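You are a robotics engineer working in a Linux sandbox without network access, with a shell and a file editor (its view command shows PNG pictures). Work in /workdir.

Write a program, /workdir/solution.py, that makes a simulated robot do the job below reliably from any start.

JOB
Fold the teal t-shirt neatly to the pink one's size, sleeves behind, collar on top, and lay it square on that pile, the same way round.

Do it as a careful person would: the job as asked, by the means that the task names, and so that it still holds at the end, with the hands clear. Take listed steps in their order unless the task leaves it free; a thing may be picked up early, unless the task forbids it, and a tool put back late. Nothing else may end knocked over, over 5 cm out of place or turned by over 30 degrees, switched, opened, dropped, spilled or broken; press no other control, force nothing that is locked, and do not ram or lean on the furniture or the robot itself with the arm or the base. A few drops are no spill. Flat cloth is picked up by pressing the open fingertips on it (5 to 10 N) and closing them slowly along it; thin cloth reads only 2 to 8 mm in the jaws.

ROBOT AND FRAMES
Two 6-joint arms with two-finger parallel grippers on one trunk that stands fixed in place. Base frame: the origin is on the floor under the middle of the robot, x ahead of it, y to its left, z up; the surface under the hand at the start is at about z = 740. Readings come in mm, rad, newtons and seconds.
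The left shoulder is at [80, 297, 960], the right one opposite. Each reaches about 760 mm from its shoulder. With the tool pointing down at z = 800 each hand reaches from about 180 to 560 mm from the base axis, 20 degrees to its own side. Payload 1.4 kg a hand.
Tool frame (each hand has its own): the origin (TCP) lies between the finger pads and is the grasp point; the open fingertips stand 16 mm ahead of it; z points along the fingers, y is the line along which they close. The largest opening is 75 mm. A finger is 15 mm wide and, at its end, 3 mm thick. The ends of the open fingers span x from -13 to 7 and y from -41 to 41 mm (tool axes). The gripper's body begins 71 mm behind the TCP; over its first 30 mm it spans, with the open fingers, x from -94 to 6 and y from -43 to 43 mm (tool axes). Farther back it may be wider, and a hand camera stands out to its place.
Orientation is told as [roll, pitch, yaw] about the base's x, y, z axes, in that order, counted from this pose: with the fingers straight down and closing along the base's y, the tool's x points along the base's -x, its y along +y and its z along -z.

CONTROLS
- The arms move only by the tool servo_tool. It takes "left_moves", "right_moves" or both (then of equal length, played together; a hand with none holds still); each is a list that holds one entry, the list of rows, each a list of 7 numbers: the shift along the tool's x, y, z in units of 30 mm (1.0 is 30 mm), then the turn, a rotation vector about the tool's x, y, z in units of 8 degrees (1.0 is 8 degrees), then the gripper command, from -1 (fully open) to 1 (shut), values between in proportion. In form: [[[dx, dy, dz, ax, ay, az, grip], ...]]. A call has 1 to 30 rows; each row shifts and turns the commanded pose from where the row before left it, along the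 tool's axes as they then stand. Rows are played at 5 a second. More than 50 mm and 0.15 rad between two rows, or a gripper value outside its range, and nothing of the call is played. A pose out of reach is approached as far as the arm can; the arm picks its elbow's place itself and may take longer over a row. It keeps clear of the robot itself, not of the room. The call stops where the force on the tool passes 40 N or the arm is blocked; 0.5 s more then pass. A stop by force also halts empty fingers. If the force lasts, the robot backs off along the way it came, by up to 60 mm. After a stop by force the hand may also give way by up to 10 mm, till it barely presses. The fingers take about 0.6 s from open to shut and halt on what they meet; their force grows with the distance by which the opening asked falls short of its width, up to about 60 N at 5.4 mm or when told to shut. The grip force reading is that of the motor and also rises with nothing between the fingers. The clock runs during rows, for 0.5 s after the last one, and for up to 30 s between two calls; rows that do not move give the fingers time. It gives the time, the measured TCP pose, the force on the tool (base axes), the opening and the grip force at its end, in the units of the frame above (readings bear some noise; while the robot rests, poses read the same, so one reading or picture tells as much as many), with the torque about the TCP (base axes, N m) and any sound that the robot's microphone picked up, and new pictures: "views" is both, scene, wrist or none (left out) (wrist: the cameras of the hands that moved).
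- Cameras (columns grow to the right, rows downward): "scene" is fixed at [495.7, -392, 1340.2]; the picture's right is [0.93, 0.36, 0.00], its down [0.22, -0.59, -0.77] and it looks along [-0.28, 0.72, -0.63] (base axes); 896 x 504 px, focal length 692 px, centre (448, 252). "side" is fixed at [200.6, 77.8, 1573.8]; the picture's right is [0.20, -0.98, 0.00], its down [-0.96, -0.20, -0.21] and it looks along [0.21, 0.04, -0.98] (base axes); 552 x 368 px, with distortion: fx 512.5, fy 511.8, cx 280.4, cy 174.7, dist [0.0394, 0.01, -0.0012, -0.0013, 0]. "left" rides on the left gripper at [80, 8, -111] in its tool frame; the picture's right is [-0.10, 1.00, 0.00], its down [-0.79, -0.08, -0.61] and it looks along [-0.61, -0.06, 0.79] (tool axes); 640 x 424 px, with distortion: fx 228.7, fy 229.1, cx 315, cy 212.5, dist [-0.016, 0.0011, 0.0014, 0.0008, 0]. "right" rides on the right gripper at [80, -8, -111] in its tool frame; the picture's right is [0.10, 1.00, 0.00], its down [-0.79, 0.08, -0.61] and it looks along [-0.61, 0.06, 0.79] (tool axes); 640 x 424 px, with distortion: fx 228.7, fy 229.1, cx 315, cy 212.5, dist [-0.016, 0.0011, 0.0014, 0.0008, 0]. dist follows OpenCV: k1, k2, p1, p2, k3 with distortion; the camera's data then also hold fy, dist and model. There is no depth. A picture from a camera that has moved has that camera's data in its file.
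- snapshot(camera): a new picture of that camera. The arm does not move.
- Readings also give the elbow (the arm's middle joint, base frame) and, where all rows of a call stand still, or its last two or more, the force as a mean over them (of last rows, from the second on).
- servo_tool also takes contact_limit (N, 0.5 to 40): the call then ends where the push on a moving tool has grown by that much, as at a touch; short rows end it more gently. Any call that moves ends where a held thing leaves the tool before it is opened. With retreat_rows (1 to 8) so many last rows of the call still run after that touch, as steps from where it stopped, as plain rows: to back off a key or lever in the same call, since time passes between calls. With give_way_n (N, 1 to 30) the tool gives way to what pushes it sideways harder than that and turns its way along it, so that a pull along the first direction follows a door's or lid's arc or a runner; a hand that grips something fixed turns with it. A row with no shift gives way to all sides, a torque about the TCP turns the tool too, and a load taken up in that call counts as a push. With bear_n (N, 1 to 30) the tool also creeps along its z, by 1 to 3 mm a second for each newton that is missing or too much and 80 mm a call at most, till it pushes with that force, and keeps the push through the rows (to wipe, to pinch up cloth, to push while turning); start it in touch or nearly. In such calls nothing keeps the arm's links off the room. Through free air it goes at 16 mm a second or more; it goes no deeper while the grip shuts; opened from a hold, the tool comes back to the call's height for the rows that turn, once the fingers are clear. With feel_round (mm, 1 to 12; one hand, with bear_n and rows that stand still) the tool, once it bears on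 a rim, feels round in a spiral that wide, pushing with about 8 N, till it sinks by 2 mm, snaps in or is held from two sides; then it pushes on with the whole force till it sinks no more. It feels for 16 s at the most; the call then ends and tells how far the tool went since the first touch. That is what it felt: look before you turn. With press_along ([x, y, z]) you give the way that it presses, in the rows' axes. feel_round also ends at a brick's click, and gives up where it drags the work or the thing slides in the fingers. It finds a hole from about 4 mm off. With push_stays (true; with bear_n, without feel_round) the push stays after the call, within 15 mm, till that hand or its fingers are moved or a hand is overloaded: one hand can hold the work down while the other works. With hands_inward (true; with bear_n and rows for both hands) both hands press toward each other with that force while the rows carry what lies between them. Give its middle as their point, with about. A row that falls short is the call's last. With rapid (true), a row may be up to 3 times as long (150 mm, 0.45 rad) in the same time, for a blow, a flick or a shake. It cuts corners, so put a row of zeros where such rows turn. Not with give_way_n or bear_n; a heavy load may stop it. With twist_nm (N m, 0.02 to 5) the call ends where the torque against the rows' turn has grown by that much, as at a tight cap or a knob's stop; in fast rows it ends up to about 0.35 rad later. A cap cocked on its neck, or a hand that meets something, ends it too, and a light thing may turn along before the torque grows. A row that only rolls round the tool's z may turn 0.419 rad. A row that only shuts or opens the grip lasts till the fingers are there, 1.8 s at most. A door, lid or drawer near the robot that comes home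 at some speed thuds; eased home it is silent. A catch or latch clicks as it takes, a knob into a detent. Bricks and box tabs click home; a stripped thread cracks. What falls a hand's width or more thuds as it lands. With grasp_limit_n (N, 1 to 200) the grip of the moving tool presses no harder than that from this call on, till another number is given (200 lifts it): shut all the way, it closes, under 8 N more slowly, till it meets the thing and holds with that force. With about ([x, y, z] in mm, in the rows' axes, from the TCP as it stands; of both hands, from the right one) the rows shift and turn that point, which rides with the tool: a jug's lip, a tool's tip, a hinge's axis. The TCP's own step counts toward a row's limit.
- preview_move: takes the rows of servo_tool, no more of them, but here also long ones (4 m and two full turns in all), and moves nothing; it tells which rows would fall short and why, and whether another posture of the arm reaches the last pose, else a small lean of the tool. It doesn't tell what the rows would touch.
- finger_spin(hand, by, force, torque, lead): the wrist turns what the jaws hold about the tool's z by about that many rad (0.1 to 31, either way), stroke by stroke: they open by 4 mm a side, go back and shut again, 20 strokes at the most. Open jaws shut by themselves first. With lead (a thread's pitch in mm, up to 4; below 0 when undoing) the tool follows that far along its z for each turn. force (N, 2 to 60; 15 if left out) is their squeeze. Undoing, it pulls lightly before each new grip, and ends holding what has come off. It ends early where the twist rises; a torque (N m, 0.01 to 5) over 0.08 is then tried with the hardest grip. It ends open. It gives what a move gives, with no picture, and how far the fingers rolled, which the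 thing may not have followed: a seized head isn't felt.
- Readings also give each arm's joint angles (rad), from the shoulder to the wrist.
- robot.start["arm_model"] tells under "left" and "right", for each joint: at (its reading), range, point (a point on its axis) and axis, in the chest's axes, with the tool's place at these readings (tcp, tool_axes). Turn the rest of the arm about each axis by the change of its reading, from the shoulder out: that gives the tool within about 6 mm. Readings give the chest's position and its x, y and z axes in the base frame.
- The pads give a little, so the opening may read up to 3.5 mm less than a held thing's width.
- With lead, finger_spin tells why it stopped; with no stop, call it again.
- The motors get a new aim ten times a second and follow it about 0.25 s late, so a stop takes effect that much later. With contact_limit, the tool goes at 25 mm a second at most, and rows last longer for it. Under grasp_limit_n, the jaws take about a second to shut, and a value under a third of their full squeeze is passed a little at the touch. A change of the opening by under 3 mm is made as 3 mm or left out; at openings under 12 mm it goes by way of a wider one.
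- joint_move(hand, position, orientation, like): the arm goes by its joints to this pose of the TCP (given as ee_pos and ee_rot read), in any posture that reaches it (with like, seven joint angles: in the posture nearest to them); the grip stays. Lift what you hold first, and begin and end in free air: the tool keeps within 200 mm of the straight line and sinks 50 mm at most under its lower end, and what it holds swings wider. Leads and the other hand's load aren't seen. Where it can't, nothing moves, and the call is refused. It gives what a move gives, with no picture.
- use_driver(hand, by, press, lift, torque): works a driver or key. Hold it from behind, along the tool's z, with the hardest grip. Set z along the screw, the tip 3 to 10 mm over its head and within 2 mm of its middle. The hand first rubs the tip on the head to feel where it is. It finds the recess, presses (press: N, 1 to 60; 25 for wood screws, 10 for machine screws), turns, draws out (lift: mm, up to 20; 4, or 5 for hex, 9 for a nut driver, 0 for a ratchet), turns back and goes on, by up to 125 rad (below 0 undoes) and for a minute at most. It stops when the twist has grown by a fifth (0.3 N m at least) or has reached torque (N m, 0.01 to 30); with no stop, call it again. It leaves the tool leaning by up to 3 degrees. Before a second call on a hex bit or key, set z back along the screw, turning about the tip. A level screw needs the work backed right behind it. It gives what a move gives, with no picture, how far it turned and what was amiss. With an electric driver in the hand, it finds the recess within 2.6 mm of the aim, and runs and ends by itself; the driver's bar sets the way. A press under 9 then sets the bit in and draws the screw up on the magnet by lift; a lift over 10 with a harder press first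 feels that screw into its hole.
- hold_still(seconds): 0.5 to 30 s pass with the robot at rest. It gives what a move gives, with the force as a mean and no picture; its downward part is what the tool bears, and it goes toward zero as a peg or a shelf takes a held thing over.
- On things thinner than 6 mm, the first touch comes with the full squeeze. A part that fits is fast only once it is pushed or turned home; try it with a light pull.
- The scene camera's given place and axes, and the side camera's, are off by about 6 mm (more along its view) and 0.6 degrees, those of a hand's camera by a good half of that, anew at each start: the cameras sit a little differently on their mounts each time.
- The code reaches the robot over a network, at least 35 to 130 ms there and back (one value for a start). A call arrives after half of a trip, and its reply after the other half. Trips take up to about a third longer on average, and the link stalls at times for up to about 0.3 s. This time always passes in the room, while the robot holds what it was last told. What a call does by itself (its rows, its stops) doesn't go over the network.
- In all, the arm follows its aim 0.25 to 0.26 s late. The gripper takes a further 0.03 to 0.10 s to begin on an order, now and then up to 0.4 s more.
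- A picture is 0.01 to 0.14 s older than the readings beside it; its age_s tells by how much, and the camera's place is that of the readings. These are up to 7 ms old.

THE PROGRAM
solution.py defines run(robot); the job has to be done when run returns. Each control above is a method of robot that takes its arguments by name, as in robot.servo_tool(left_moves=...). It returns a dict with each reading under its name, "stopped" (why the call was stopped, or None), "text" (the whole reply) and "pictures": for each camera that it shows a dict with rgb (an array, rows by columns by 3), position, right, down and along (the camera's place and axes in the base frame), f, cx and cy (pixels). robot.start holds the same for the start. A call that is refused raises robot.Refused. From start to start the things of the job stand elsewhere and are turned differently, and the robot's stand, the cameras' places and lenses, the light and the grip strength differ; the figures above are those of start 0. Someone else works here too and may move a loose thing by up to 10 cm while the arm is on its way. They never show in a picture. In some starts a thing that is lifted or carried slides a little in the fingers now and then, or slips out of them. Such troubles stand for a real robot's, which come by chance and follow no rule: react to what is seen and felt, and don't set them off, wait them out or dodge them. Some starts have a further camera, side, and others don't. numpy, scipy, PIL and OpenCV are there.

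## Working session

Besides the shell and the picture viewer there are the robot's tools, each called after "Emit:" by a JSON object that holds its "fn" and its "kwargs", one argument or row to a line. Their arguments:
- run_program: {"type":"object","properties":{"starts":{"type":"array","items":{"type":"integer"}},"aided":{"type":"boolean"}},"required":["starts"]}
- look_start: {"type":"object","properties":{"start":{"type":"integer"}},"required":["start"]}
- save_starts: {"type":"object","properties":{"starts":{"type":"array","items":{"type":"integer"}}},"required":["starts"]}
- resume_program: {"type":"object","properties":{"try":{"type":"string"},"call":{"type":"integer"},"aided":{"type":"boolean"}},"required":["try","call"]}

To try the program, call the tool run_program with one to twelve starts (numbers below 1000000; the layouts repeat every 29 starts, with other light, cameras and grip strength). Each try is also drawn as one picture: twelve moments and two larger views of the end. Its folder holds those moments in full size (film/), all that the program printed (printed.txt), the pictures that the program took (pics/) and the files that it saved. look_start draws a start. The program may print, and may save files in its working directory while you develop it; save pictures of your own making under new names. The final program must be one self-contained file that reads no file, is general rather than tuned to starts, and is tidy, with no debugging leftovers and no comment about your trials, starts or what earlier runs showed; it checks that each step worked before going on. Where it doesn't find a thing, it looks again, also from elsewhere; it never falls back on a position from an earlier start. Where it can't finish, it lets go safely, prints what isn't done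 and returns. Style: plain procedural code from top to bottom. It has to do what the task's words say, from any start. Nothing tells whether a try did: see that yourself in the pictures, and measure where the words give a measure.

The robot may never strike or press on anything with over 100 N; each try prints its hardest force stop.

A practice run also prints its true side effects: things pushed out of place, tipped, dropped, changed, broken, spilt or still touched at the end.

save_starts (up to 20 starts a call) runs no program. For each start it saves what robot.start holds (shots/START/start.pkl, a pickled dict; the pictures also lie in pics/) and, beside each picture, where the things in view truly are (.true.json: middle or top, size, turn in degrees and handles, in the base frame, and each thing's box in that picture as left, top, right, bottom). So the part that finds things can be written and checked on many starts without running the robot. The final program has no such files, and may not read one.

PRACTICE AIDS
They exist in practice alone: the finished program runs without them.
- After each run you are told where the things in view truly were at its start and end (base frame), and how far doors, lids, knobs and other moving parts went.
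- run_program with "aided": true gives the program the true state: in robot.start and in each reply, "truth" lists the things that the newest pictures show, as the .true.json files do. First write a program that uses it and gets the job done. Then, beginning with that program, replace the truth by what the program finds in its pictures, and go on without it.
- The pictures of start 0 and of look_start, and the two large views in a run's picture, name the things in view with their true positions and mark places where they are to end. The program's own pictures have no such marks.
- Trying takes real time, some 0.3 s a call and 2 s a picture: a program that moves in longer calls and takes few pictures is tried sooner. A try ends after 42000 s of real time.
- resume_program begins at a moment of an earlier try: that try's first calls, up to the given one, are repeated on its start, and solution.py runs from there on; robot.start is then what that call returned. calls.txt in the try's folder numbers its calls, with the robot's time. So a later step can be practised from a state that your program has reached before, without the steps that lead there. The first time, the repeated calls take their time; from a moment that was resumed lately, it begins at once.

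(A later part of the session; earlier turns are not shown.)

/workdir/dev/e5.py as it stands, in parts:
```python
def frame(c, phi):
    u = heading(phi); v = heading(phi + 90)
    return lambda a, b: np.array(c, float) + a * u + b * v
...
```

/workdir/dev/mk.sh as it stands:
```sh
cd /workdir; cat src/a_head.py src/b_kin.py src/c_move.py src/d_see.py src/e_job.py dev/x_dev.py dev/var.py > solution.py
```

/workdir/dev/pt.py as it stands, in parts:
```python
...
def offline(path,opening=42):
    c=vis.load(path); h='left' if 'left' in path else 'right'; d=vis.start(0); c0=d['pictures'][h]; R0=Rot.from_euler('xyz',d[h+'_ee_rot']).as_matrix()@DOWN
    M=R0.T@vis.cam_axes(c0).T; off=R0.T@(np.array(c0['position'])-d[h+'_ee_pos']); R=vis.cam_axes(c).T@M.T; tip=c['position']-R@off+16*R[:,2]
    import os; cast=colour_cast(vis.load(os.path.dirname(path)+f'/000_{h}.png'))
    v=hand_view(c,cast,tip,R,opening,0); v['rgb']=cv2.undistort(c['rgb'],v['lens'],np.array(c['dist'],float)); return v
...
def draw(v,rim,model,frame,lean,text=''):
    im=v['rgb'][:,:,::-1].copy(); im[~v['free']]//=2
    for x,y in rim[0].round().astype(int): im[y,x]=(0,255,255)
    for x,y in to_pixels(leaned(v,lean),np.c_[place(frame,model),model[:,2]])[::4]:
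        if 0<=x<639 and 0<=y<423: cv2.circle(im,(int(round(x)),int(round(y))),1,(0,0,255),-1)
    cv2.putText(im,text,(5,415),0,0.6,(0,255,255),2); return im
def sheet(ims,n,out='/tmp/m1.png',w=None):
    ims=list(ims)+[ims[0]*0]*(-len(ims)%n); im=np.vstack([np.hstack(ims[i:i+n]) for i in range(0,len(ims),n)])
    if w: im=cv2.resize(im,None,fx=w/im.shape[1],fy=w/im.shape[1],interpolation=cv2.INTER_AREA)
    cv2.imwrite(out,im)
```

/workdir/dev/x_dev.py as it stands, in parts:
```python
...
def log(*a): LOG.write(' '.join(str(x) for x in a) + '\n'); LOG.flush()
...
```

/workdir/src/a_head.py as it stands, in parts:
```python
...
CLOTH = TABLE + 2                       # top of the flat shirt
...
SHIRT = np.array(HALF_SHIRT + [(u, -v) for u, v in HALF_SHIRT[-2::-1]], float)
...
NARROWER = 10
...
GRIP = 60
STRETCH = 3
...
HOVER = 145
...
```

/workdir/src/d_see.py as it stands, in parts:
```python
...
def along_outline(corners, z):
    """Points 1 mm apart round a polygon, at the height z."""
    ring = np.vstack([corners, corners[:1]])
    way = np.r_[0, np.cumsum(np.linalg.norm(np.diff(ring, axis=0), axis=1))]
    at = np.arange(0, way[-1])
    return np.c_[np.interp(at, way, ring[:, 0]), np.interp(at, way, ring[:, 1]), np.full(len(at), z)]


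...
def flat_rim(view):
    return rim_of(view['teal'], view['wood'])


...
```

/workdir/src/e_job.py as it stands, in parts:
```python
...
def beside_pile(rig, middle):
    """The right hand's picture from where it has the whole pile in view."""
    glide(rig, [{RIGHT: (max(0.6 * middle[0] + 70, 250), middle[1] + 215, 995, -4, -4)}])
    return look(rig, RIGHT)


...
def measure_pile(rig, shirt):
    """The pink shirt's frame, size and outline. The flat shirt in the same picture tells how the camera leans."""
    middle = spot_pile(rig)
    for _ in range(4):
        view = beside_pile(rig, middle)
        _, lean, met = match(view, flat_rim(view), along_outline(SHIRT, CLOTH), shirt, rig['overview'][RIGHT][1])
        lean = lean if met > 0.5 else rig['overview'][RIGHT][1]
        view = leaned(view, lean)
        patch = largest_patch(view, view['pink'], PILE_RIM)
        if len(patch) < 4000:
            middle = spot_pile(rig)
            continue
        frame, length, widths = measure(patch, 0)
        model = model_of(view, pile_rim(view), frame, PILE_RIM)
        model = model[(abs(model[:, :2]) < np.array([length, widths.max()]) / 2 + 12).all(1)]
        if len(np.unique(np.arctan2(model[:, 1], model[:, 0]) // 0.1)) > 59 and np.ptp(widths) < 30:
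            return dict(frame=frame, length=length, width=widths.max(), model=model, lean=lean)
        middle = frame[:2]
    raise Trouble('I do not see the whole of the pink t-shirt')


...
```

```bash
cd /workdir; python3 - <<'EOF'
p='src/e_job.py'; s=open(p).read()
s=s.replace("(max(0.6 * middle[0] + 70, 250), middle[1] + 215, 995, -4, -4)","(max(0.7 * middle[0] + 47, 250), middle[1] + 215, 1005, -4, -4)")
s=s.replace("// 0.1)) > 59 and np.ptp(widths) < 30:","// 0.1)) > 53 and np.linalg.norm(frame[:2] - middle) < 20:")
open(p,'w').write(s)
EOF
bash dev/mk.sh; cd /tmp/dry; for s in $(seq 0 28); do python3 /workdir/dev/dry3.py $s 2>&1 | grep -v "take_middle\|lay_on_pile/let\|beyond\|time" | cut -c1-170;  echo $s $(grep -c "measure measure_pile" log.txt) $(grep "measure measure_pile" log.txt | tail -1); done
```

```text
0 1 measure measure_pile/measure [ 334. -323. -0.] len 244 [214. 214. 214. 214. 214. 214. 214. 214. 214.]
1 1 measure measure_pile/measure [ 324. -346. 0.] len 244 [216. 216. 216. 216. 216. 216. 216. 216. 216.]
2 1 measure measure_pile/measure [ 349. -340.7 4.1] len 248 [217. 219. 217. 217. 219. 219. 217. 217. 219.]
3 1 measure measure_pile/measure [ 389. -301.5 -10.2] len 249 [217. 218. 218. 219. 218. 218. 218. 216. 217.]
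4 1 measure measure_pile/measure [ 391.7 -301.8 -7.3] len 249 [218. 218. 218. 218. 218. 218. 218. 218. 218.]
5 1 measure measure_pile/measure [ 339.4 -322.7 -9.9] len 248 [218. 218. 219. 218. 218. 216. 217. 217. 216.]
6 1 measure measure_pile/measure [ 361.1 -296.8 -9.9] len 247 [218. 218. 219. 218. 218. 219. 218. 218. 218.]
7 1 measure measure_pile/measure [ 392. -349.7 1.4] len 248 [216. 218. 216. 216. 216. 218. 218. 216. 216.]
8 lay_strip/servo_tool         rows 27 gap 172@12 margin {'l': 0.06, 'r': 0.03} body {'l': 99, 'r': 68} wall 414 lean {'l': 27, 'r': 0} <<<
8 1 measure measure_pile/measure [ 404.3 -268.8 -2.3] len 248 [216. 216. 214. 216. 214. 216. 216. 214. 216.]
9 1 measure measure_pile/measure [ 391.2 -295.6 -12.1] len 248 [218. 218. 218. 218. 218. 218. 217. 218. 218.]
10 1 measure measure_pile/measure [ 405.4 -329.9 8. ] len 248 [217. 215. 217. 217. 215. 217. 216. 216. 216.]
11 1 measure measure_pile/measure [ 379.8 -293. 2.3] len 249 [216. 216. 216. 216. 218. 216. 216. 216. 216.]
12 lay_on_pile/servo_tool       rows 17 gap 52@12 margin {'l': 0.07, 'r': 0.06} body {'l': -5, 'r': -5} wall 184 lean {'l': 33, 'r': 10} <<<
12 2 measure measure_pile/measure [ 310. -289. -0.] len 244 [214. 214. 214. 214. 214. 214. 214. 214. 214.]
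13 1 measure measure_pile/measure [ 500.4 -287.1 5.9] len 248 [215. 217. 216. 216. 216. 216. 216. 216. 216.]
14 1 measure measure_pile/measure [ 374.2 -306.2 8.7] len 247 [215. 217. 217. 217. 215. 217. 215. 217. 216.]
15 1 measure measure_pile/measure [ 359.6 -286.3 -7. ] len 247 [216. 216. 218. 218. 218. 218. 216. 218. 218.]
16 lay_on_pile/servo_tool       rows 17 gap 38@14 margin {'l': 0.07, 'r': 0.04} body {'l': -3, 'r': -3} wall 175 lean {'l': 33, 'r': 10} <<<
16 2 measure measure_pile/measure [ 312. -310. -0.] len 244 [212. 212. 212. 212. 212. 212. 212. 212. 212.]
17 1 measure measure_pile/measure [ 433.5 -314.3 -11.4] len 248 [215. 216. 216. 217. 217. 217. 217. 217. 217.]
18 1 measure measure_pile/measure [ 389.1 -282.9 4.9] len 249 [217. 217. 217. 217. 215. 215. 217. 217. 217.]
19 1 measure measure_pile/measure [ 335.4 -275.9 -10. ] len 248 [217. 218. 218. 217. 217. 218. 218. 216. 216.]
20 1 measure measure_pile/measure [ 441.5 -340.2 4.1] len 248 [217. 217. 218. 217. 217. 218. 217. 217. 217.]
21 1 measure measure_pile/measure [ 397. -339.9 12.2] len 249 [219. 219. 218. 219. 219. 219. 219. 219. 219.]
22 1 measure measure_pile/measure [ 335.5 -330.1 8.9] len 248 [217. 217. 215. 217. 217. 217. 215. 217. 215.]
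23 1 measure measure_pile/measure [ 420.4 -299.2 3.4] len 248 [217. 216. 217. 217. 216. 217. 215. 217. 216.]
24 2 measure measure_pile/measure [ 334. -293.7 -4.7] len 247 [215. 215. 217. 217. 217. 217. 215. 217. 217.]
25 1 measure measure_pile/measure [ 442.7 -330.2 -7.2] len 249 [218. 216. 216. 218. 218. 218. 216. 218. 218.]
26 1 measure measure_pile/measure [ 360.6 -336.2 14. ] len 246 [217. 218. 218. 217. 218. 218. 217. 218. 217.]
27 1 measure measure_pile/measure [ 463.5 -304.9 1. ] len 248 [216. 216. 216. 216. 216. 216. 216. 216. 216.]
28 1 measure measure_pile/measure [ 461. -272.7 -1.4] len 248 [216. 216. 216. 216. 216. 216. 216. 216. 216.]
```

```bash
cd /workdir; cat > dev/var.py <<'EOF'
VAR = {
 12: dict(GRIP=60), 16: dict(GRIP=54), 25: dict(GRIP=60), 13: dict(GRIP=72),
 19: dict(GRIP=60, NARROWER=0), 21: dict(GRIP=54, STRETCH=8), 5: dict(GRIP=72, STRETCH=8),
 8: dict(GRIP=60, STRETCH=8), 3: dict(GRIP=60, NARROWER=16), 28: dict(GRIP=60, STRETCH=-2),
 26: dict(GRIP=66, HOVER=160), 15: dict(GRIP=66, NARROWER=0),
}
EOF
bash dev/mk.sh
```

```text
(no output)
```

Emit:
{"fn": "run_program", "kwargs": {
  "starts": [12,16,25,13,19,21,5,8,3,28,26,15],
  "aided": true
}}

```text
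start 12: the program ran to its end; ended at 60 s after 46 calls; force stops 0; side effects: teal tee is still touched; picture: runs/010_start12/film.png
truly, at the start (base frame, mm): teal t-shirt middle [447.0, 95.0, 742.0], its own corners (two of the hem, then the upper outer ends) [[187.0, 277.0, 742.0], [187.0, -87.0, 743.0], [574.0, -179.0, 743.0], [574.0, 369.0, 743.0]], the middle of its top edge [671.0, 95.0, 742.0], 100% lying open; folded pink t-shirt middle [310.0, -289.0, 771.0], turned -90.0 degrees; folded grey t-shirt middle [308.0, -287.0, 750.0], turned -93.0 degrees
truly, at the end (base frame, mm): teal t-shirt middle [382.0, 24.0, 771.0], its own corners (two of the hem, then the upper outer ends) [[119.0, 46.0, 728.0], [226.0, -96.0, 852.0], [507.0, -198.0, 742.0], [428.0, 305.0, 742.0]], the middle of its top edge [595.0, 66.0, 742.0], 77% lying open; folded pink t-shirt middle [310.0, -289.0, 771.0], turned -90.0 degrees; folded grey t-shirt middle [308.0, -287.0, 750.0], turned -93.0 degrees
Not done: I could not pick up the shoulder

start 16: the program ran to its end; ended at 51 s after 42 calls; force stops 0; side effects: teal tee is still touched; picture: runs/010_start16/film.png
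truly, at the start (base frame, mm): teal t-shirt middle [480.0, 117.0, 742.0], its own corners (two of the hem, then the upper outer ends) [[220.0, 299.0, 742.0], [221.0, -66.0, 743.0], [607.0, -157.0, 743.0], [606.0, 391.0, 743.0]], the middle of its top edge [704.0, 117.0, 742.0], 100% lying open; folded pink t-shirt middle [312.0, -311.0, 771.0], turned -90.0 degrees; folded grey t-shirt middle [309.0, -309.0, 750.0], turned -93.0 degrees
truly, at the end (base frame, mm): teal t-shirt middle [384.0, 23.0, 770.0], its own corners (two of the hem, then the upper outer ends) [[122.0, 34.0, 734.0], [215.0, -108.0, 859.0], [516.0, -201.0, 741.0], [428.0, 309.0, 742.0]], the middle of its top edge [593.0, 70.0, 742.0], 79% lying open; folded pink t-shirt middle [312.0, -311.0, 771.0], turned -90.0 degrees; folded grey t-shirt middle [309.0, -309.0, 750.0], turned -93.0 degrees
truly, parts that move: white card box inner wall turns from 90 (shut) to 0 (open) degrees: 0 at the start, 0 to 0 on the way, 0 at the end
Not done: I could not pick up the shoulder

start 25: the program ran to its end; ended at 52 s after 40 calls; force stops 0; side effects: teal tee is still touched; picture: runs/010_start25/film.png
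truly, at the start (base frame, mm): teal t-shirt middle [524.0, 132.0, 742.0], its own corners (two of the hem, then the upper outer ends) [[276.0, 331.0, 742.0], [253.0, -33.0, 743.0], [633.0, -150.0, 743.0], [668.0, 398.0, 743.0]], the middle of its top edge [748.0, 118.0, 742.0], 100% lying open; folded pink t-shirt middle [442.0, -330.0, 771.0], turned -97.0 degrees; folded grey t-shirt middle [440.0, -333.0, 750.0], turned -100.0 degrees
truly, at the end (base frame, mm): teal t-shirt middle [385.0, 18.0, 770.0], its own corners (two of the hem, then the upper outer ends) [[183.0, 22.0, 674.0], [233.0, -107.0, 845.0], [512.0, -201.0, 742.0], [423.0, 298.0, 742.0]], the middle of its top edge [596.0, 64.0, 742.0], 74% lying open; folded pink t-shirt middle [442.0, -330.0, 771.0], turned -97.0 degrees; folded grey t-shirt middle [440.0, -333.0, 750.0], turned -100.0 degrees
Not done: I could not pick up the shoulder

start 13: the program ran to its end; ended at 134 s after 102 calls; force stops 0; side effects: none; picture: runs/010_start13/film.png
truly, at the start (base frame, mm): teal t-shirt middle [473.0, 185.0, 742.0], its own corners (two of the hem, then the upper outer ends) [[210.0, 363.0, 742.0], [217.0, -2.0, 743.0], [605.0, -87.0, 743.0], [595.0, 462.0, 743.0]], the middle of its top edge [697.0, 189.0, 742.0], 100% lying open; folded pink t-shirt middle [500.0, -288.0, 771.0], turned -84.0 degrees; folded grey t-shirt middle [500.0, -281.0, 750.0], turned -86.0 degrees
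truly, at the end (base frame, mm): teal t-shirt middle [399.0, 155.0, 749.0], its own corners (two of the hem, then the upper outer ends) [[366.0, -71.0, 742.0], [379.0, -87.0, 742.0], [395.0, 268.0, 745.0], [420.0, 234.0, 741.0]], the middle of its top edge [432.0, 350.0, 742.0], 53% lying open; folded grey t-shirt middle [500.0, -281.0, 750.0], turned -86.0 degrees; folded pink t-shirt middle [500.0, -288.0, 771.0], turned -84.0 degrees
truly, parts that move: white card box inner wall turns from 90 (shut) to 0 (open) degrees: 0 at the start, 0 to 0 on the way, 0 at the end; white card box wall top turns from 90 (shut) to 0 (open) degrees: 0 at the start, 0 to 0 on the way, 0 at the end; white card box right front ear turns from 90 (shut) to 0 (open) degrees: 0 at the start, 0 to 0 on the way, 0 at the end; white card box front wall turns from 90 (shut) to 0 (open) degrees: -0 at the start, -0 to -0 on the way, -0 at the end; white card box left front ear turns from 90 (shut) to 0 (open) degrees: 0 at the start, 0 to 0 on the way, 0 at the end; white card box left side turns from 90 (shut) to 0 (open) degrees: 0 at the start, 0 to 0 on the way, 0 at the end; white card box right side turns from 90 (shut) to 0 (open) degrees: 0 at the start, 0 to 0 on the way, 0 at the end; white card box left back ear turns from 90 (shut) to 0 (open) degrees: 0 at the start, 0 to 0 on the way, 0 at the end
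Not done: I could not pick up the folded shirt

start 19: the program ran to its end; ended at 56 s after 40 calls; force stops 0; side effects: teal tee is still touched; picture: runs/010_start19/film.png
truly, at the start (base frame, mm): teal t-shirt middle [447.0, 95.0, 742.0], its own corners (two of the hem, then the upper outer ends) [[187.0, 277.0, 742.0], [187.0, -87.0, 743.0], [574.0, -180.0, 743.0], [574.0, 369.0, 743.0]], the middle of its top edge [671.0, 95.0, 742.0], 100% lying open; folded pink t-shirt middle [335.0, -276.0, 771.0], turned -100.0 degrees; folded grey t-shirt middle [333.0, -279.0, 750.0], turned -102.0 degrees
truly, at the end (base frame, mm): teal t-shirt middle [385.0, 15.0, 771.0], its own corners (two of the hem, then the upper outer ends) [[122.0, 19.0, 733.0], [238.0, -117.0, 846.0], [524.0, -203.0, 742.0], [418.0, 299.0, 742.0]], the middle of its top edge [594.0, 67.0, 742.0], 79% lying open; folded pink t-shirt middle [335.0, -276.0, 771.0], turned -100.0 degrees; folded grey t-shirt middle [333.0, -279.0, 750.0], turned -102.0 degrees; white card box inner wall middle [313.0, -488.0, 741.0], turned to 0.0 degrees (shut 90.0, open 0.0)
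truly, parts that move: white card box inner wall turns from 90 (shut) to 0 (open) degrees: 0 at the start, 0 to 0 on the way, 0 at the end
Not done: I could not pick up the shoulder

start 21: the program ran to its end; ended at 49 s after 40 calls; force stops 0; side effects: teal tee is still touched; picture: runs/010_start21/film.png
truly, at the start (base frame, mm): teal t-shirt middle [447.0, 95.0, 742.0], its own corners (two of the hem, then the upper outer ends) [[187.0, 277.0, 742.0], [187.0, -87.0, 743.0], [574.0, -180.0, 743.0], [574.0, 369.0, 743.0]], the middle of its top edge [671.0, 95.0, 742.0], 100% lying open; folded pink t-shirt middle [396.0, -340.0, 771.0], turned -78.0 degrees; folded grey t-shirt middle [396.0, -330.0, 750.0], turned -80.0 degrees
truly, at the end (base frame, mm): teal t-shirt middle [376.0, 11.0, 772.0], its own corners (two of the hem, then the upper outer ends) [[121.0, 19.0, 705.0], [216.0, -114.0, 854.0], [511.0, -198.0, 742.0], [401.0, 292.0, 742.0]], the middle of its top edge [587.0, 68.0, 742.0], 77% lying open; folded pink t-shirt middle [396.0, -340.0, 771.0], turned -78.0 degrees; folded grey t-shirt middle [396.0, -330.0, 750.0], turned -80.0 degrees; white card box inner wall middle [313.0, -488.0, 741.0], turned to 0.0 degrees (shut 90.0, open 0.0)
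truly, parts that move: white card box inner wall turns from 90 (shut) to 0 (open) degrees: 0 at the start, 0 to 0 on the way, 0 at the end
Not done: I could not pick up the shoulder

start 5: the program ran to its end; ended at 52 s after 44 calls; force stops 0; side effects: teal tee is still touched; picture: runs/010_start5/film.png
truly, at the start (base frame, mm): teal t-shirt middle [447.0, 95.0, 742.0], its own corners (two of the hem, then the upper outer ends) [[187.0, 277.0, 742.0], [187.0, -87.0, 743.0], [574.0, -180.0, 743.0], [574.0, 369.0, 743.0]], the middle of its top edge [671.0, 95.0, 742.0], 100% lying open; folded pink t-shirt middle [339.0, -323.0, 771.0], turned -100.0 degrees; folded grey t-shirt middle [337.0, -326.0, 750.0], turned -103.0 degrees
truly, at the end (base frame, mm): teal t-shirt middle [380.0, 15.0, 772.0], its own corners (two of the hem, then the upper outer ends) [[119.0, 15.0, 728.0], [237.0, -113.0, 845.0], [518.0, -199.0, 742.0], [410.0, 298.0, 742.0]], the middle of its top edge [590.0, 69.0, 742.0], 77% lying open; folded pink t-shirt middle [339.0, -323.0, 771.0], turned -100.0 degrees; folded grey t-shirt middle [337.0, -326.0, 750.0], turned -103.0 degrees
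truly, parts that move: white card box inner wall turns from 90 (shut) to 0 (open) degrees: 0 at the start, 0 to 0 on the way, 0 at the end
Not done: I could not pick up the shoulder

start 8: the program ran to its end; ended at 126 s after 91 calls; force stops 0; side effects: none; picture: runs/010_start8/film.png
truly, at the start (base frame, mm): teal t-shirt middle [506.0, 202.0, 742.0], its own corners (two of the hem, then the upper outer ends) [[248.0, 386.0, 742.0], [245.0, 22.0, 743.0], [630.0, -74.0, 743.0], [635.0, 475.0, 743.0]], the middle of its top edge [730.0, 200.0, 742.0], 100% lying open; folded pink t-shirt middle [404.0, -269.0, 771.0], turned -92.0 degrees; folded grey t-shirt middle [401.0, -268.0, 750.0], turned -94.0 degrees
truly, at the end (base frame, mm): teal t-shirt middle [424.0, 147.0, 747.0], its own corners (two of the hem, then the upper outer ends) [[339.0, -85.0, 742.0], [417.0, -111.0, 742.0], [366.0, 258.0, 748.0], [443.0, 261.0, 741.0]], the middle of its top edge [471.0, 357.0, 742.0], 52% lying open; folded grey t-shirt middle [401.0, -268.0, 750.0], turned -94.0 degrees; folded pink t-shirt middle [404.0, -269.0, 771.0], turned -92.0 degrees
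truly, parts that move: white card box inner wall turns from 90 (shut) to 0 (open) degrees: 0 at the start, 0 to 0 on the way, 0 at the end; white card box wall top turns from 90 (shut) to 0 (open) degrees: 0 at the start, 0 to 0 on the way, 0 at the end; white card box right front ear turns from 90 (shut) to 0 (open) degrees: 0 at the start, 0 to 0 on the way, 0 at the end; white card box front wall turns from 90 (shut) to 0 (open) degrees: -0 at the start, -0 to -0 on the way, -0 at the end; white card box left front ear turns from 90 (shut) to 0 (open) degrees: 0 at the start, 0 to 0 on the way, 0 at the end; white card box left side turns from 90 (shut) to 0 (open) degrees: 0 at the start, 0 to 0 on the way, 0 at the end; white card box right side turns from 90 (shut) to 0 (open) degrees: 0 at the start, 0 to 0 on the way, 0 at the end; white card box left back ear turns from 90 (shut) to 0 (open) degrees: 0 at the start, 0 to 0 on the way, 0 at the end
Not done: I could not pick up the folded shirt

start 3: the program ran to its end; ended at 59 s after 42 calls; force stops 0; side effects: teal tee is still touched; picture: runs/010_start3/film.png
truly, at the start (base frame, mm): teal t-shirt middle [451.0, 185.0, 742.0], its own corners (two of the hem, then the upper outer ends) [[183.0, 354.0, 742.0], [201.0, -10.0, 743.0], [592.0, -82.0, 742.0], [564.0, 466.0, 743.0]], the middle of its top edge [675.0, 197.0, 742.0], 100% lying open; folded pink t-shirt middle [388.0, -301.0, 771.0], turned -100.0 degrees; folded grey t-shirt middle [386.0, -303.0, 750.0], turned -102.0 degrees; white card box inner wall middle [313.0, -438.0, 741.0], turned to 0.0 degrees (shut 90.0, open 0.0)
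truly, at the end (base frame, mm): teal t-shirt middle [358.0, 32.0, 770.0], its own corners (two of the hem, then the upper outer ends) [[129.0, -40.0, 692.0], [225.0, -125.0, 833.0], [550.0, -127.0, 742.0], [304.0, 306.0, 742.0]], the middle of its top edge [547.0, 146.0, 742.0], 76% lying open; folded pink t-shirt middle [388.0, -301.0, 771.0], turned -100.0 degrees; folded grey t-shirt middle [386.0, -303.0, 750.0], turned -102.0 degrees; white card box inner wall middle [313.0, -438.0, 741.0], turned to 0.0 degrees (shut 90.0, open 0.0)
truly, parts that move: white card box inner wall turns from 90 (shut) to 0 (open) degrees: 0 at the start, 0 to 0 on the way, 0 at the end; white card box wall top turns from 90 (shut) to 0 (open) degrees: 0 at the start, 0 to 0 on the way, 0 at the end; white card box right front ear turns from 90 (shut) to 0 (open) degrees: 0 at the start, 0 to 0 on the way, 0 at the end; white card box front wall turns from 90 (shut) to 0 (open) degrees: -0 at the start, -0 to -0 on the way, -0 at the end
Not done: I could not pick up the shoulder

start 28: the program ran to its end; ended at 91 s after 74 calls; force stops 0; side effects: teal tee is still touched; picture: runs/010_start28/film.png
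truly, at the start (base frame, mm): teal t-shirt middle [492.0, 179.0, 742.0], its own corners (two of the hem, then the upper outer ends) [[234.0, 363.0, 742.0], [231.0, -1.0, 743.0], [616.0, -97.0, 743.0], [621.0, 452.0, 743.0]], the middle of its top edge [716.0, 177.0, 742.0], 100% lying open; folded pink t-shirt middle [460.0, -272.0, 771.0], turned -91.0 degrees; folded grey t-shirt middle [457.0, -270.0, 750.0], turned -93.0 degrees
truly, at the end (base frame, mm): teal t-shirt middle [377.0, 35.0, 760.0], its own corners (two of the hem, then the upper outer ends) [[182.0, 5.0, 682.0], [206.0, -116.0, 837.0], [570.0, -163.0, 742.0], [369.0, 319.0, 747.0]], the middle of its top edge [576.0, 117.0, 742.0], 79% lying open; folded pink t-shirt middle [460.0, -272.0, 771.0], turned -91.0 degrees; folded grey t-shirt middle [457.0, -270.0, 750.0], turned -93.0 degrees; white card box inner wall middle [363.0, -438.0, 741.0], turned to 0.0 degrees (shut 90.0, open 0.0); white card box wall top middle [363.0, -460.0, 741.0], turned to 0.0 degrees (shut 90.0, open 0.0); white card box right front ear middle [262.0, -482.0, 741.0], turned to 0.0 degrees (shut 90.0, open 0.0); white card box front wall middle [363.0, -483.0, 741.0], turned to -0.0 degrees (shut 90.0, open 0.0); brown heat tape middle [533.0, -470.0, 748.0], turned -90.0 degrees
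truly, parts that move: white card box inner wall turns from 90 (shut) to 0 (open) degrees: 0 at the start, 0 to 0 on the way, 0 at the end; white card box wall top turns from 90 (shut) to 0 (open) degrees: 0 at the start, 0 to 0 on the way, 0 at the end; white card box right front ear turns from 90 (shut) to 0 (open) degrees: 0 at the start, 0 to 0 on the way, 0 at the end; white card box front wall turns from 90 (shut) to 0 (open) degrees: -0 at the start, -0 to -0 on the way, -0 at the end
Not done: I could not pick up the shoulder

start 26: the program ran to its end; ended at 60 s after 49 calls; force stops 0; side effects: teal tee is still touched; picture: runs/010_start26/film.png
truly, at the start (base frame, mm): teal t-shirt middle [447.0, 95.0, 742.0], its own corners (two of the hem, then the upper outer ends) [[187.0, 277.0, 742.0], [187.0, -87.0, 743.0], [574.0, -180.0, 743.0], [574.0, 369.0, 743.0]], the middle of its top edge [671.0, 95.0, 742.0], 100% lying open; folded pink t-shirt middle [360.0, -336.0, 771.0], turned -76.0 degrees; folded grey t-shirt middle [359.0, -327.0, 750.0], turned -79.0 degrees
truly, at the end (base frame, mm): teal t-shirt middle [378.0, 12.0, 770.0], its own corners (two of the hem, then the upper outer ends) [[118.0, 22.0, 721.0], [217.0, -121.0, 850.0], [509.0, -205.0, 741.0], [417.0, 297.0, 742.0]], the middle of its top edge [586.0, 62.0, 742.0], 78% lying open; folded pink t-shirt middle [360.0, -336.0, 771.0], turned -76.0 degrees; folded grey t-shirt middle [359.0, -327.0, 750.0], turned -79.0 degrees; white card box inner wall middle [313.0, -488.0, 741.0], turned to 0.0 degrees (shut 90.0, open 0.0)
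truly, parts that move: white card box inner wall turns from 90 (shut) to 0 (open) degrees: 0 at the start, 0 to 0 on the way, 0 at the end
Not done: I could not pick up the shoulder

start 15: the program ran to its end; ended at 40 s after 32 calls; force stops 0; side effects: teal tee is still touched; picture: runs/010_start15/film.png
truly, at the start (base frame, mm): teal t-shirt middle [434.0, 184.0, 742.0], its own corners (two of the hem, then the upper outer ends) [[174.0, 366.0, 742.0], [175.0, 1.0, 743.0], [561.0, -90.0, 743.0], [561.0, 458.0, 743.0]], the middle of its top edge [658.0, 184.0, 742.0], 100% lying open; folded pink t-shirt middle [359.0, -287.0, 771.0], turned -97.0 degrees; folded grey t-shirt middle [356.0, -289.0, 750.0], turned -99.0 degrees
truly, at the end (base frame, mm): teal t-shirt middle [351.0, 35.0, 771.0], its own corners (two of the hem, then the upper outer ends) [[139.0, -7.0, 677.0], [228.0, -108.0, 841.0], [512.0, -144.0, 742.0], [332.0, 308.0, 742.0]], the middle of its top edge [551.0, 121.0, 742.0], 72% lying open; folded pink t-shirt middle [359.0, -287.0, 771.0], turned -97.0 degrees; folded grey t-shirt middle [356.0, -289.0, 750.0], turned -99.0 degrees
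truly, parts that move: white card box inner wall turns from 90 (shut) to 0 (open) degrees: 0 at the start, 0 to 0 on the way, 0 at the end; white card box wall top turns from 90 (shut) to 0 (open) degrees: 0 at the start, 0 to 0 on the way, 0 at the end; white card box right front ear turns from 90 (shut) to 0 (open) degrees: 0 at the start, 0 to 0 on the way, 0 at the end; white card box front wall turns from 90 (shut) to 0 (open) degrees: -0 at the start, -0 to -0 on the way, -0 at the end
Not done: the shirt slipped out of the left hand
```

```bash
cd /workdir; cat runs/010_start12/log.txt | cut -c1-170; grep -v "^ *[0-9]* \(find_s\|measure_p\)" runs/010_start15/log.txt | cut -c1-170
```

```text
VAR {'GRIP': 60}
  1 find_shirt                 t=1.6 l [ 304.7  150.9 1000.9] [ -1.  -1. -12.] F [ 4. -2.  2.] w 21.6 0.0 
  1 find_shirt                 t=1.6 r [281.7 -98.6 998.7] [ 4. -1.  8.] F [4. 3. 2.] w 22.2 0.1 
    search find_shirt/search_shirt [179.5  98.   -1.7] lean [ 2.  -1.3 -2.1] met 1.00
    search find_shirt/search_shirt [174.1  71.9   3.9] lean [ 1.3 -3.9 -0.8] met 0.99
    match find_shirt/true_heading frame [189.3  89.6  -0.2] moved [ 9.8 -8.3  1.5] lean [0.2 0.4 0.7] met 1.00 815
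    match find_shirt frame [181.1  94.8  -0.2] moved [ 1.5 -3.1 -0. ] lean [ 2.1 -1.3 -2.1] met 1.00 728
    match find_shirt frame [187.   79.3  -0.2] moved [12.9  7.5  0. ] lean [ 1.  -4.  -1.3] met 0.99 814
  4 measure_pile/spot_pile/overvie t=4.8 r [280.9 -99.8 999.3] [ 4. -1.  8.] F [ 2.  1. -0.] w 22.2 0.0 
  6 measure_pile/beside_pile   t=6.3 r [ 272.5  -93.9 1006.1] [ 5. -0. -4.] F [3. 2. 3.] w 22.2 0.0 
    match measure_pile frame [186.2  79.8  -0.3] moved [-0.8  0.4 -0.1] lean [ 0.8 -3.9 -0.6] met 0.94 842
    measure measure_pile/measure [ 305.3 -310.6    0.8] len 236 [198. 202. 204. 206. 208. 210. 212. 212. 214.]
  8 take_hem                   t=8.2 l [416.7 257.4 929.5] [  0. -10.  -0.] F [-5. -0. -2.] w 21.6 0.0 
  9 take_hem/pinch             t=10.2 r [222.6 -21.8 780.2] [ 0. 11.  5.] F [-0. -2.  0.] w 42.3 0.1 
    match take_hem/pinch/sight frame [187.   76.7  -0.3] moved [ 0.  -2.6 -0.1] lean [-0.3 -4.1 -4.1] met 1.00 879
 11 take_hem/pinch             t=11.8 r [221.1 -26.4 752.9] [-0. 12.  5.] F [-4. -3.  1.] w 42.3 0.1 
 12 take_hem/pinch/bear        t=14.1 r [222.2 -24.5 748.4] [ 0. 12.  5.] F [-1. -1.  6.] w 42.3 0.3 
    match take_hem/pinch/sight frame [188.9  76.   -0.5] moved [ 1.9 -0.7 -0.2] lean [-0.8 -4.3 -3.6] met 0.91 743
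 14 take_hem/pinch/bear        t=23.9 r [220.9 -20.  748.3] [ 1. 13.  5.] F [-1. -1.  8.] w 3.6 22.5 
 15 take_hem/pinch/set_fingers t=25.0 r [220.9 -20.  748.3] [ 1. 13.  5.] F [-1. -1.  8.] w 3.6 22.5 
 16 take_hem/shift             t=26.4 r [222.5 -26.  790.1] [-0. 11.  5.] F [ 1.  1. -1.] w 3.3 21.7 
 17 take_hem                   t=28.4 r [239.9 -96.  912.1] [-1. -0. 30.] F [ 3.  4. -1.] w 3.3 21.5 
 18 take_shoulder              t=30.1 l [481.3 104.7 960.9] [ -1. -13.   0.] F [-7.  4. -4.] w 21.6 0.1 
    search take_shoulder/search_shirt [120.2 -72.7  15.6] lean [-0.1 -0.2  0.9] met 0.95
 20 take_shoulder/pinch        t=33.3 l [580.2 -55.9 775.8] [ -0. -40.   6.] F [ 2. -1. -0.] w 41.7 0.0 
    match take_shoulder/pinch/sight frame [125.1 -23.   11.8] moved [ 4.9 49.7 -3.8] lean [1.5 0.1 6.2] met 0.44 436
 22 take_shoulder/pinch/shift  t=35.2 l [579.7 -55.7 859.6] [ -6. -45.  10.] F [ 4. -3. -2.] w 41.7 0.0 
 23 take_shoulder              t=37.4 l [479.3 167.8 959.9] [  0. -12.  -0.] F [ 8. -3.  3.] w 41.7 0.0 
    search take_shoulder/search_shirt [123.6 -72.   15.6] lean [-0.1 -0.2  0.8] met 0.96
 25 take_shoulder/pinch        t=40.8 l [580.7 -52.5 784.9] [ -1. -41.   6.] F [ 8. -6. -2.] w 41.7 0.1 
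    match take_shoulder/pinch/sight frame [130.6 -15.5  11.7] moved [ 7.  56.5 -3.8] lean [ 2.  -0.4  7.3] met 0.51 463
 27 take_shoulder/pinch        t=42.1 l [588.8 -28.6 766.6] [  0. -40.   6.] F [ 5. -4. -0.] w 41.7 0.1 
    match take_shoulder/pinch/sight frame [121.8   4.3   9.2] moved [-8.7 19.8 -2.5] lean [ 2.6 -0.3  3.4] met 0.31 372
 29 take_shoulder/pinch/shift  t=43.9 l [588.7 -28.3 853.1] [ -3. -43.   7.] F [ 6. -6.  1.] w 41.7 0.0 
 30 take_shoulder              t=45.6 l [480.7  39.8 958.1] [ -4. -18.   1.] F [-1. -0. -2.] w 41.7 0.1 
    search take_shoulder/search_shirt [121.8 -71.   15.8] lean [ 0.2 -0.3  1.4] met 0.93
 32 take_shoulder/pinch        t=48.4 l [577.4 -51.9 785. ] [ -1. -40.   6.] F [ 2. -3.  1.] w 41.7 0.0 
    match take_shoulder/pinch/sight frame [126.6 -29.6  13.2] moved [ 4.8 41.3 -2.5] lean [ 1.7 -0.4  5.7] met 0.54 489
 34 take_shoulder/pinch        t=49.6 l [581.8 -28.5 758.8] [  1. -39.   5.] F [ 6. -5. -1.] w 41.7 0.0 
    match take_shoulder/pinch/sight frame [110.3 -12.8   8. ] moved [-16.3  16.8  -5.2] lean [ 0.5 -0.2  0.9] met 0.11 283
 36 take_shoulder/pinch/shift  t=51.5 l [584.2 -29.5 854.3] [ -0. -41.   6.] F [-5.  5. -1.] w 41.7 0.0 
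 37 take_shoulder              t=53.3 l [480.7  99.2 957.9] [ -2. -16.   0.] F [-2.  0. -1.] w 41.7 0.1 
    search take_shoulder/search_shirt [122.5 -74.8  15.9] lean [-0.5 -0.4  0.8] met 0.95
 39 take_shoulder/pinch        t=56.4 l [576.3 -52.7 783.5] [ -1. -41.   7.] F [ 2. -2.  1.] w 41.7 0.0 
    match take_shoulder/pinch/sight frame [128.5 -27.2  12.7] moved [ 6.  47.7 -3.2] lean [ 1.8 -0.5  6.8] met 0.50 496
 41 take_shoulder/pinch        t=57.6 l [585.3 -33.5 764.1] [  0. -40.   6.] F [-0.  0.  1.] w 41.7 0.1 
    match take_shoulder/pinch/sight frame [116.1  -5.6   9.6] moved [-12.4  21.6  -3.1] lean [2.  0.2 2.6] met 0.27 377
 43 take_shoulder/pinch/shift  t=59.5 l [586.  -32.1 850.1] [ -3. -42.   8.] F [ 8. -6. -0.] w 41.7 0.1 
   TRUE [[119, 46, 728], [226, -96, 852], [507, -198, 742], [428, 305, 742]] [595.0, 66.0, 742.0] 927.0 wall 1814
   TRUE [[119, 46, 729], [226, -96, 852], [507, -198, 742], [428, 305, 742]] [595.0, 66.0, 742.0] 927.0 wall 1817
VAR {'GRIP': 66, 'NARROWER': 0}
    search find_shirt/search_shirt [171.8 170.5   3. ] lean [-0.1  1.  -1.7] met 1.00
    search find_shirt/search_shirt [196.6 187.   -4. ] lean [ 1.5 -3.   0.3] met 1.00
    match find_shirt/true_heading frame [167.8 177.6   0.7] moved [-4.   7.1 -2.4] lean [ 0.1  0.1 -0.9] met 0.70 708
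    match find_shirt frame [173.8 175.9   0.9] moved [2.  5.4 0.3] lean [ 0.1  1.  -1.5] met 1.00 744
    match find_shirt frame [174.2 179.3   0.7] moved [-22.3  -7.7   0.1] lean [ 1.8 -3.  -0.4] met 1.00 702
    match measure_pile frame [178.3 178.4   0.5] moved [ 4.1 -0.9 -0.2] lean [ 1.5 -3.3 -0.2] met 0.99 781
    measure measure_pile/measure [ 362.6 -296.8   -5.3] len 238 [199. 201. 205. 207. 209. 211. 213. 213. 215.]
  8 take_hem                   t=8.9 l [418.8 259.3 933.3] [  0. -10.  -0.] F [ 2. -0.  2.] w 21.6 0.0 
  9 take_hem/pinch             t=11.1 r [224.9  73.5 778.7] [ 0. 12.  5.] F [1. 0. 2.] w 42.4 0.0 
    match take_hem/pinch/sight frame [177.4 177.8   0.7] moved [ 3.2 -1.5 -0. ] lean [ 2.9 -2.  -6.6] met 1.00 1077
 11 take_hem/pinch             t=12.5 r [223.3  69.6 757.5] [-1. 13.  5.] F [ 0. -1.  1.] w 42.4 0.1 
 12 take_hem/pinch/bear        t=14.8 r [223.7  71.6 748.4] [-0. 12.  6.] F [-1. -2.  5.] w 42.6 0.6 
    match take_hem/pinch/sight frame [178.5 178.3   0.7] moved [ 1.   0.5 -0. ] lean [ 3.  -2.  -6.8] met 1.00 949
 14 take_hem/pinch/bear        t=19.6 r [222.6  74.5 748. ] [ 0. 14.  6.] F [-1. -2.  8.] w 3.0 56.1 
 15 take_hem/pinch/set_fingers t=20.7 r [222.6  74.4 748. ] [ 0. 14.  6.] F [ 1. -0.  9.] w 3.0 56.4 
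 16 take_hem/shift             t=22.1 r [223.1  69.1 781.8] [-0. 11.  6.] F [ 4.  5. -2.] w 3.0 56.0 
 17 take_hem                   t=24.7 r [241.2 -96.  911.8] [ 0. -0. 30.] F [ 1.  1. -2.] w 2.9 55.9 
 18 take_shoulder              t=26.4 l [483.1 100.9 960. ] [ -1. -13.   0.] F [-6.  3. -2.] w 21.6 0.1 
    search take_shoulder/search_shirt [ 149.1 -139.1   33.7] lean [-0.4 -0.2  0.9] met 0.89
 20 take_shoulder/pinch        t=29.4 l [577.6  18.2 775. ] [ -1. -35.  24.] F [-4.  1.  2.] w 41.6 0.1 
    match take_shoulder/pinch/sight frame [ 150.8 -113.3   33.6] moved [ 1.7 25.8 -0.1] lean [2.7 0.3 6.3] met 0.72 590
 22 take_shoulder/pinch        t=30.7 l [579.6  41.7 762.5] [  1. -35.  23.] F [ 3. -2. -0.] w 41.6 0.1 
    match take_shoulder/pinch/sight frame [ 148.1 -106.1   33.1] moved [-2.7  7.2 -0.5] lean [3.4 0.  3.8] met 0.74 546
 24 take_shoulder/pinch        t=32.0 l [583.3  41.8 751.3] [ -1. -35.  24.] F [-4.  3.  1.] w 41.6 0.0 
 25 take_shoulder/pinch/bear   t=34.2 l [588.3  39.3 750.1] [ -2. -36.  24.] F [ 1. -2.  4.] w 41.8 0.3 
    match take_shoulder/pinch/sight frame [136.4 -90.8  30.8] moved [-11.7  15.3  -2.3] lean [ 3.2 -0.1  2.4] met 0.53 461
 27 take_shoulder/pinch/bear   t=37.2 l [590.   41.6 750.6] [ -5. -39.  27.] F [0. 0. 7.] w 0.8 1.1 
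 28 take_shoulder/pinch/set_finger t=38.3 l [589.9  41.6 750.7] [ -5. -39.  27.] F [ 1. -1.  7.] w 0.8 1.3 
 29 take_shoulder/shift        t=39.7 l [575.9  47.5 790.8] [  3. -32.  22.] F [-6.  4. -0.] w 0.6 0.1 
   TRUE [[138, -7, 677], [228, -108, 841], [512, -144, 742], [332, 308, 742]] [551.0, 121.0, 742.0] 926.0 wall 1137
   TRUE [[138, -7, 677], [228, -108, 841], [512, -144, 742], [332, 308, 742]] [551.0, 121.0, 742.0] 926.0 wall 1145
```

```bash
cd /workdir; ls runs/010_start12/pics/*.png | xargs -n1 basename | tr '\n' ' '; cat > /tmp/t.py <<'EOF'
exec(open('/workdir/dev/pt.py').read())
import re
ims=[]
model=along_outline(SHIRT,CLOTH)
for s in (12,15,3,25):
    d=f'/workdir/runs/010_start{s}'; L=open(d+'/log.txt').read()
    m=re.search(r'search take_shoulder/search_shirt \[(.*?)\] lean \[(.*?)\]',L); fr=np.array(m.group(1).split(),float); le=np.array(m.group(2).split(),float)
    pics=sorted(glob.glob(d+'/pics/*_left.png'))[2:5]
    for i,p in enumerate(pics):
        v=offline(p,22 if i==0 else 42); ims.append(draw(v,flat_rim(v),model,fr,le,p[-24:]))
sheet(ims,3,w=1800)
EOF
python3 /tmp/t.py
```

```text
000_left.png 000_right.png 000_scene.png 000_side.png 002_left.png 003_right.png 004_scene.png 006_right.png 008_right.png 012_right.png 015_right.png 023_left.png 025_left.png 029_left.png 032_left.png 034_left.png 037_left.png 040_left.png 042_left.png 045_left.png 048_left.png 050_left.png 053_scene.png 054_side.png 
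```

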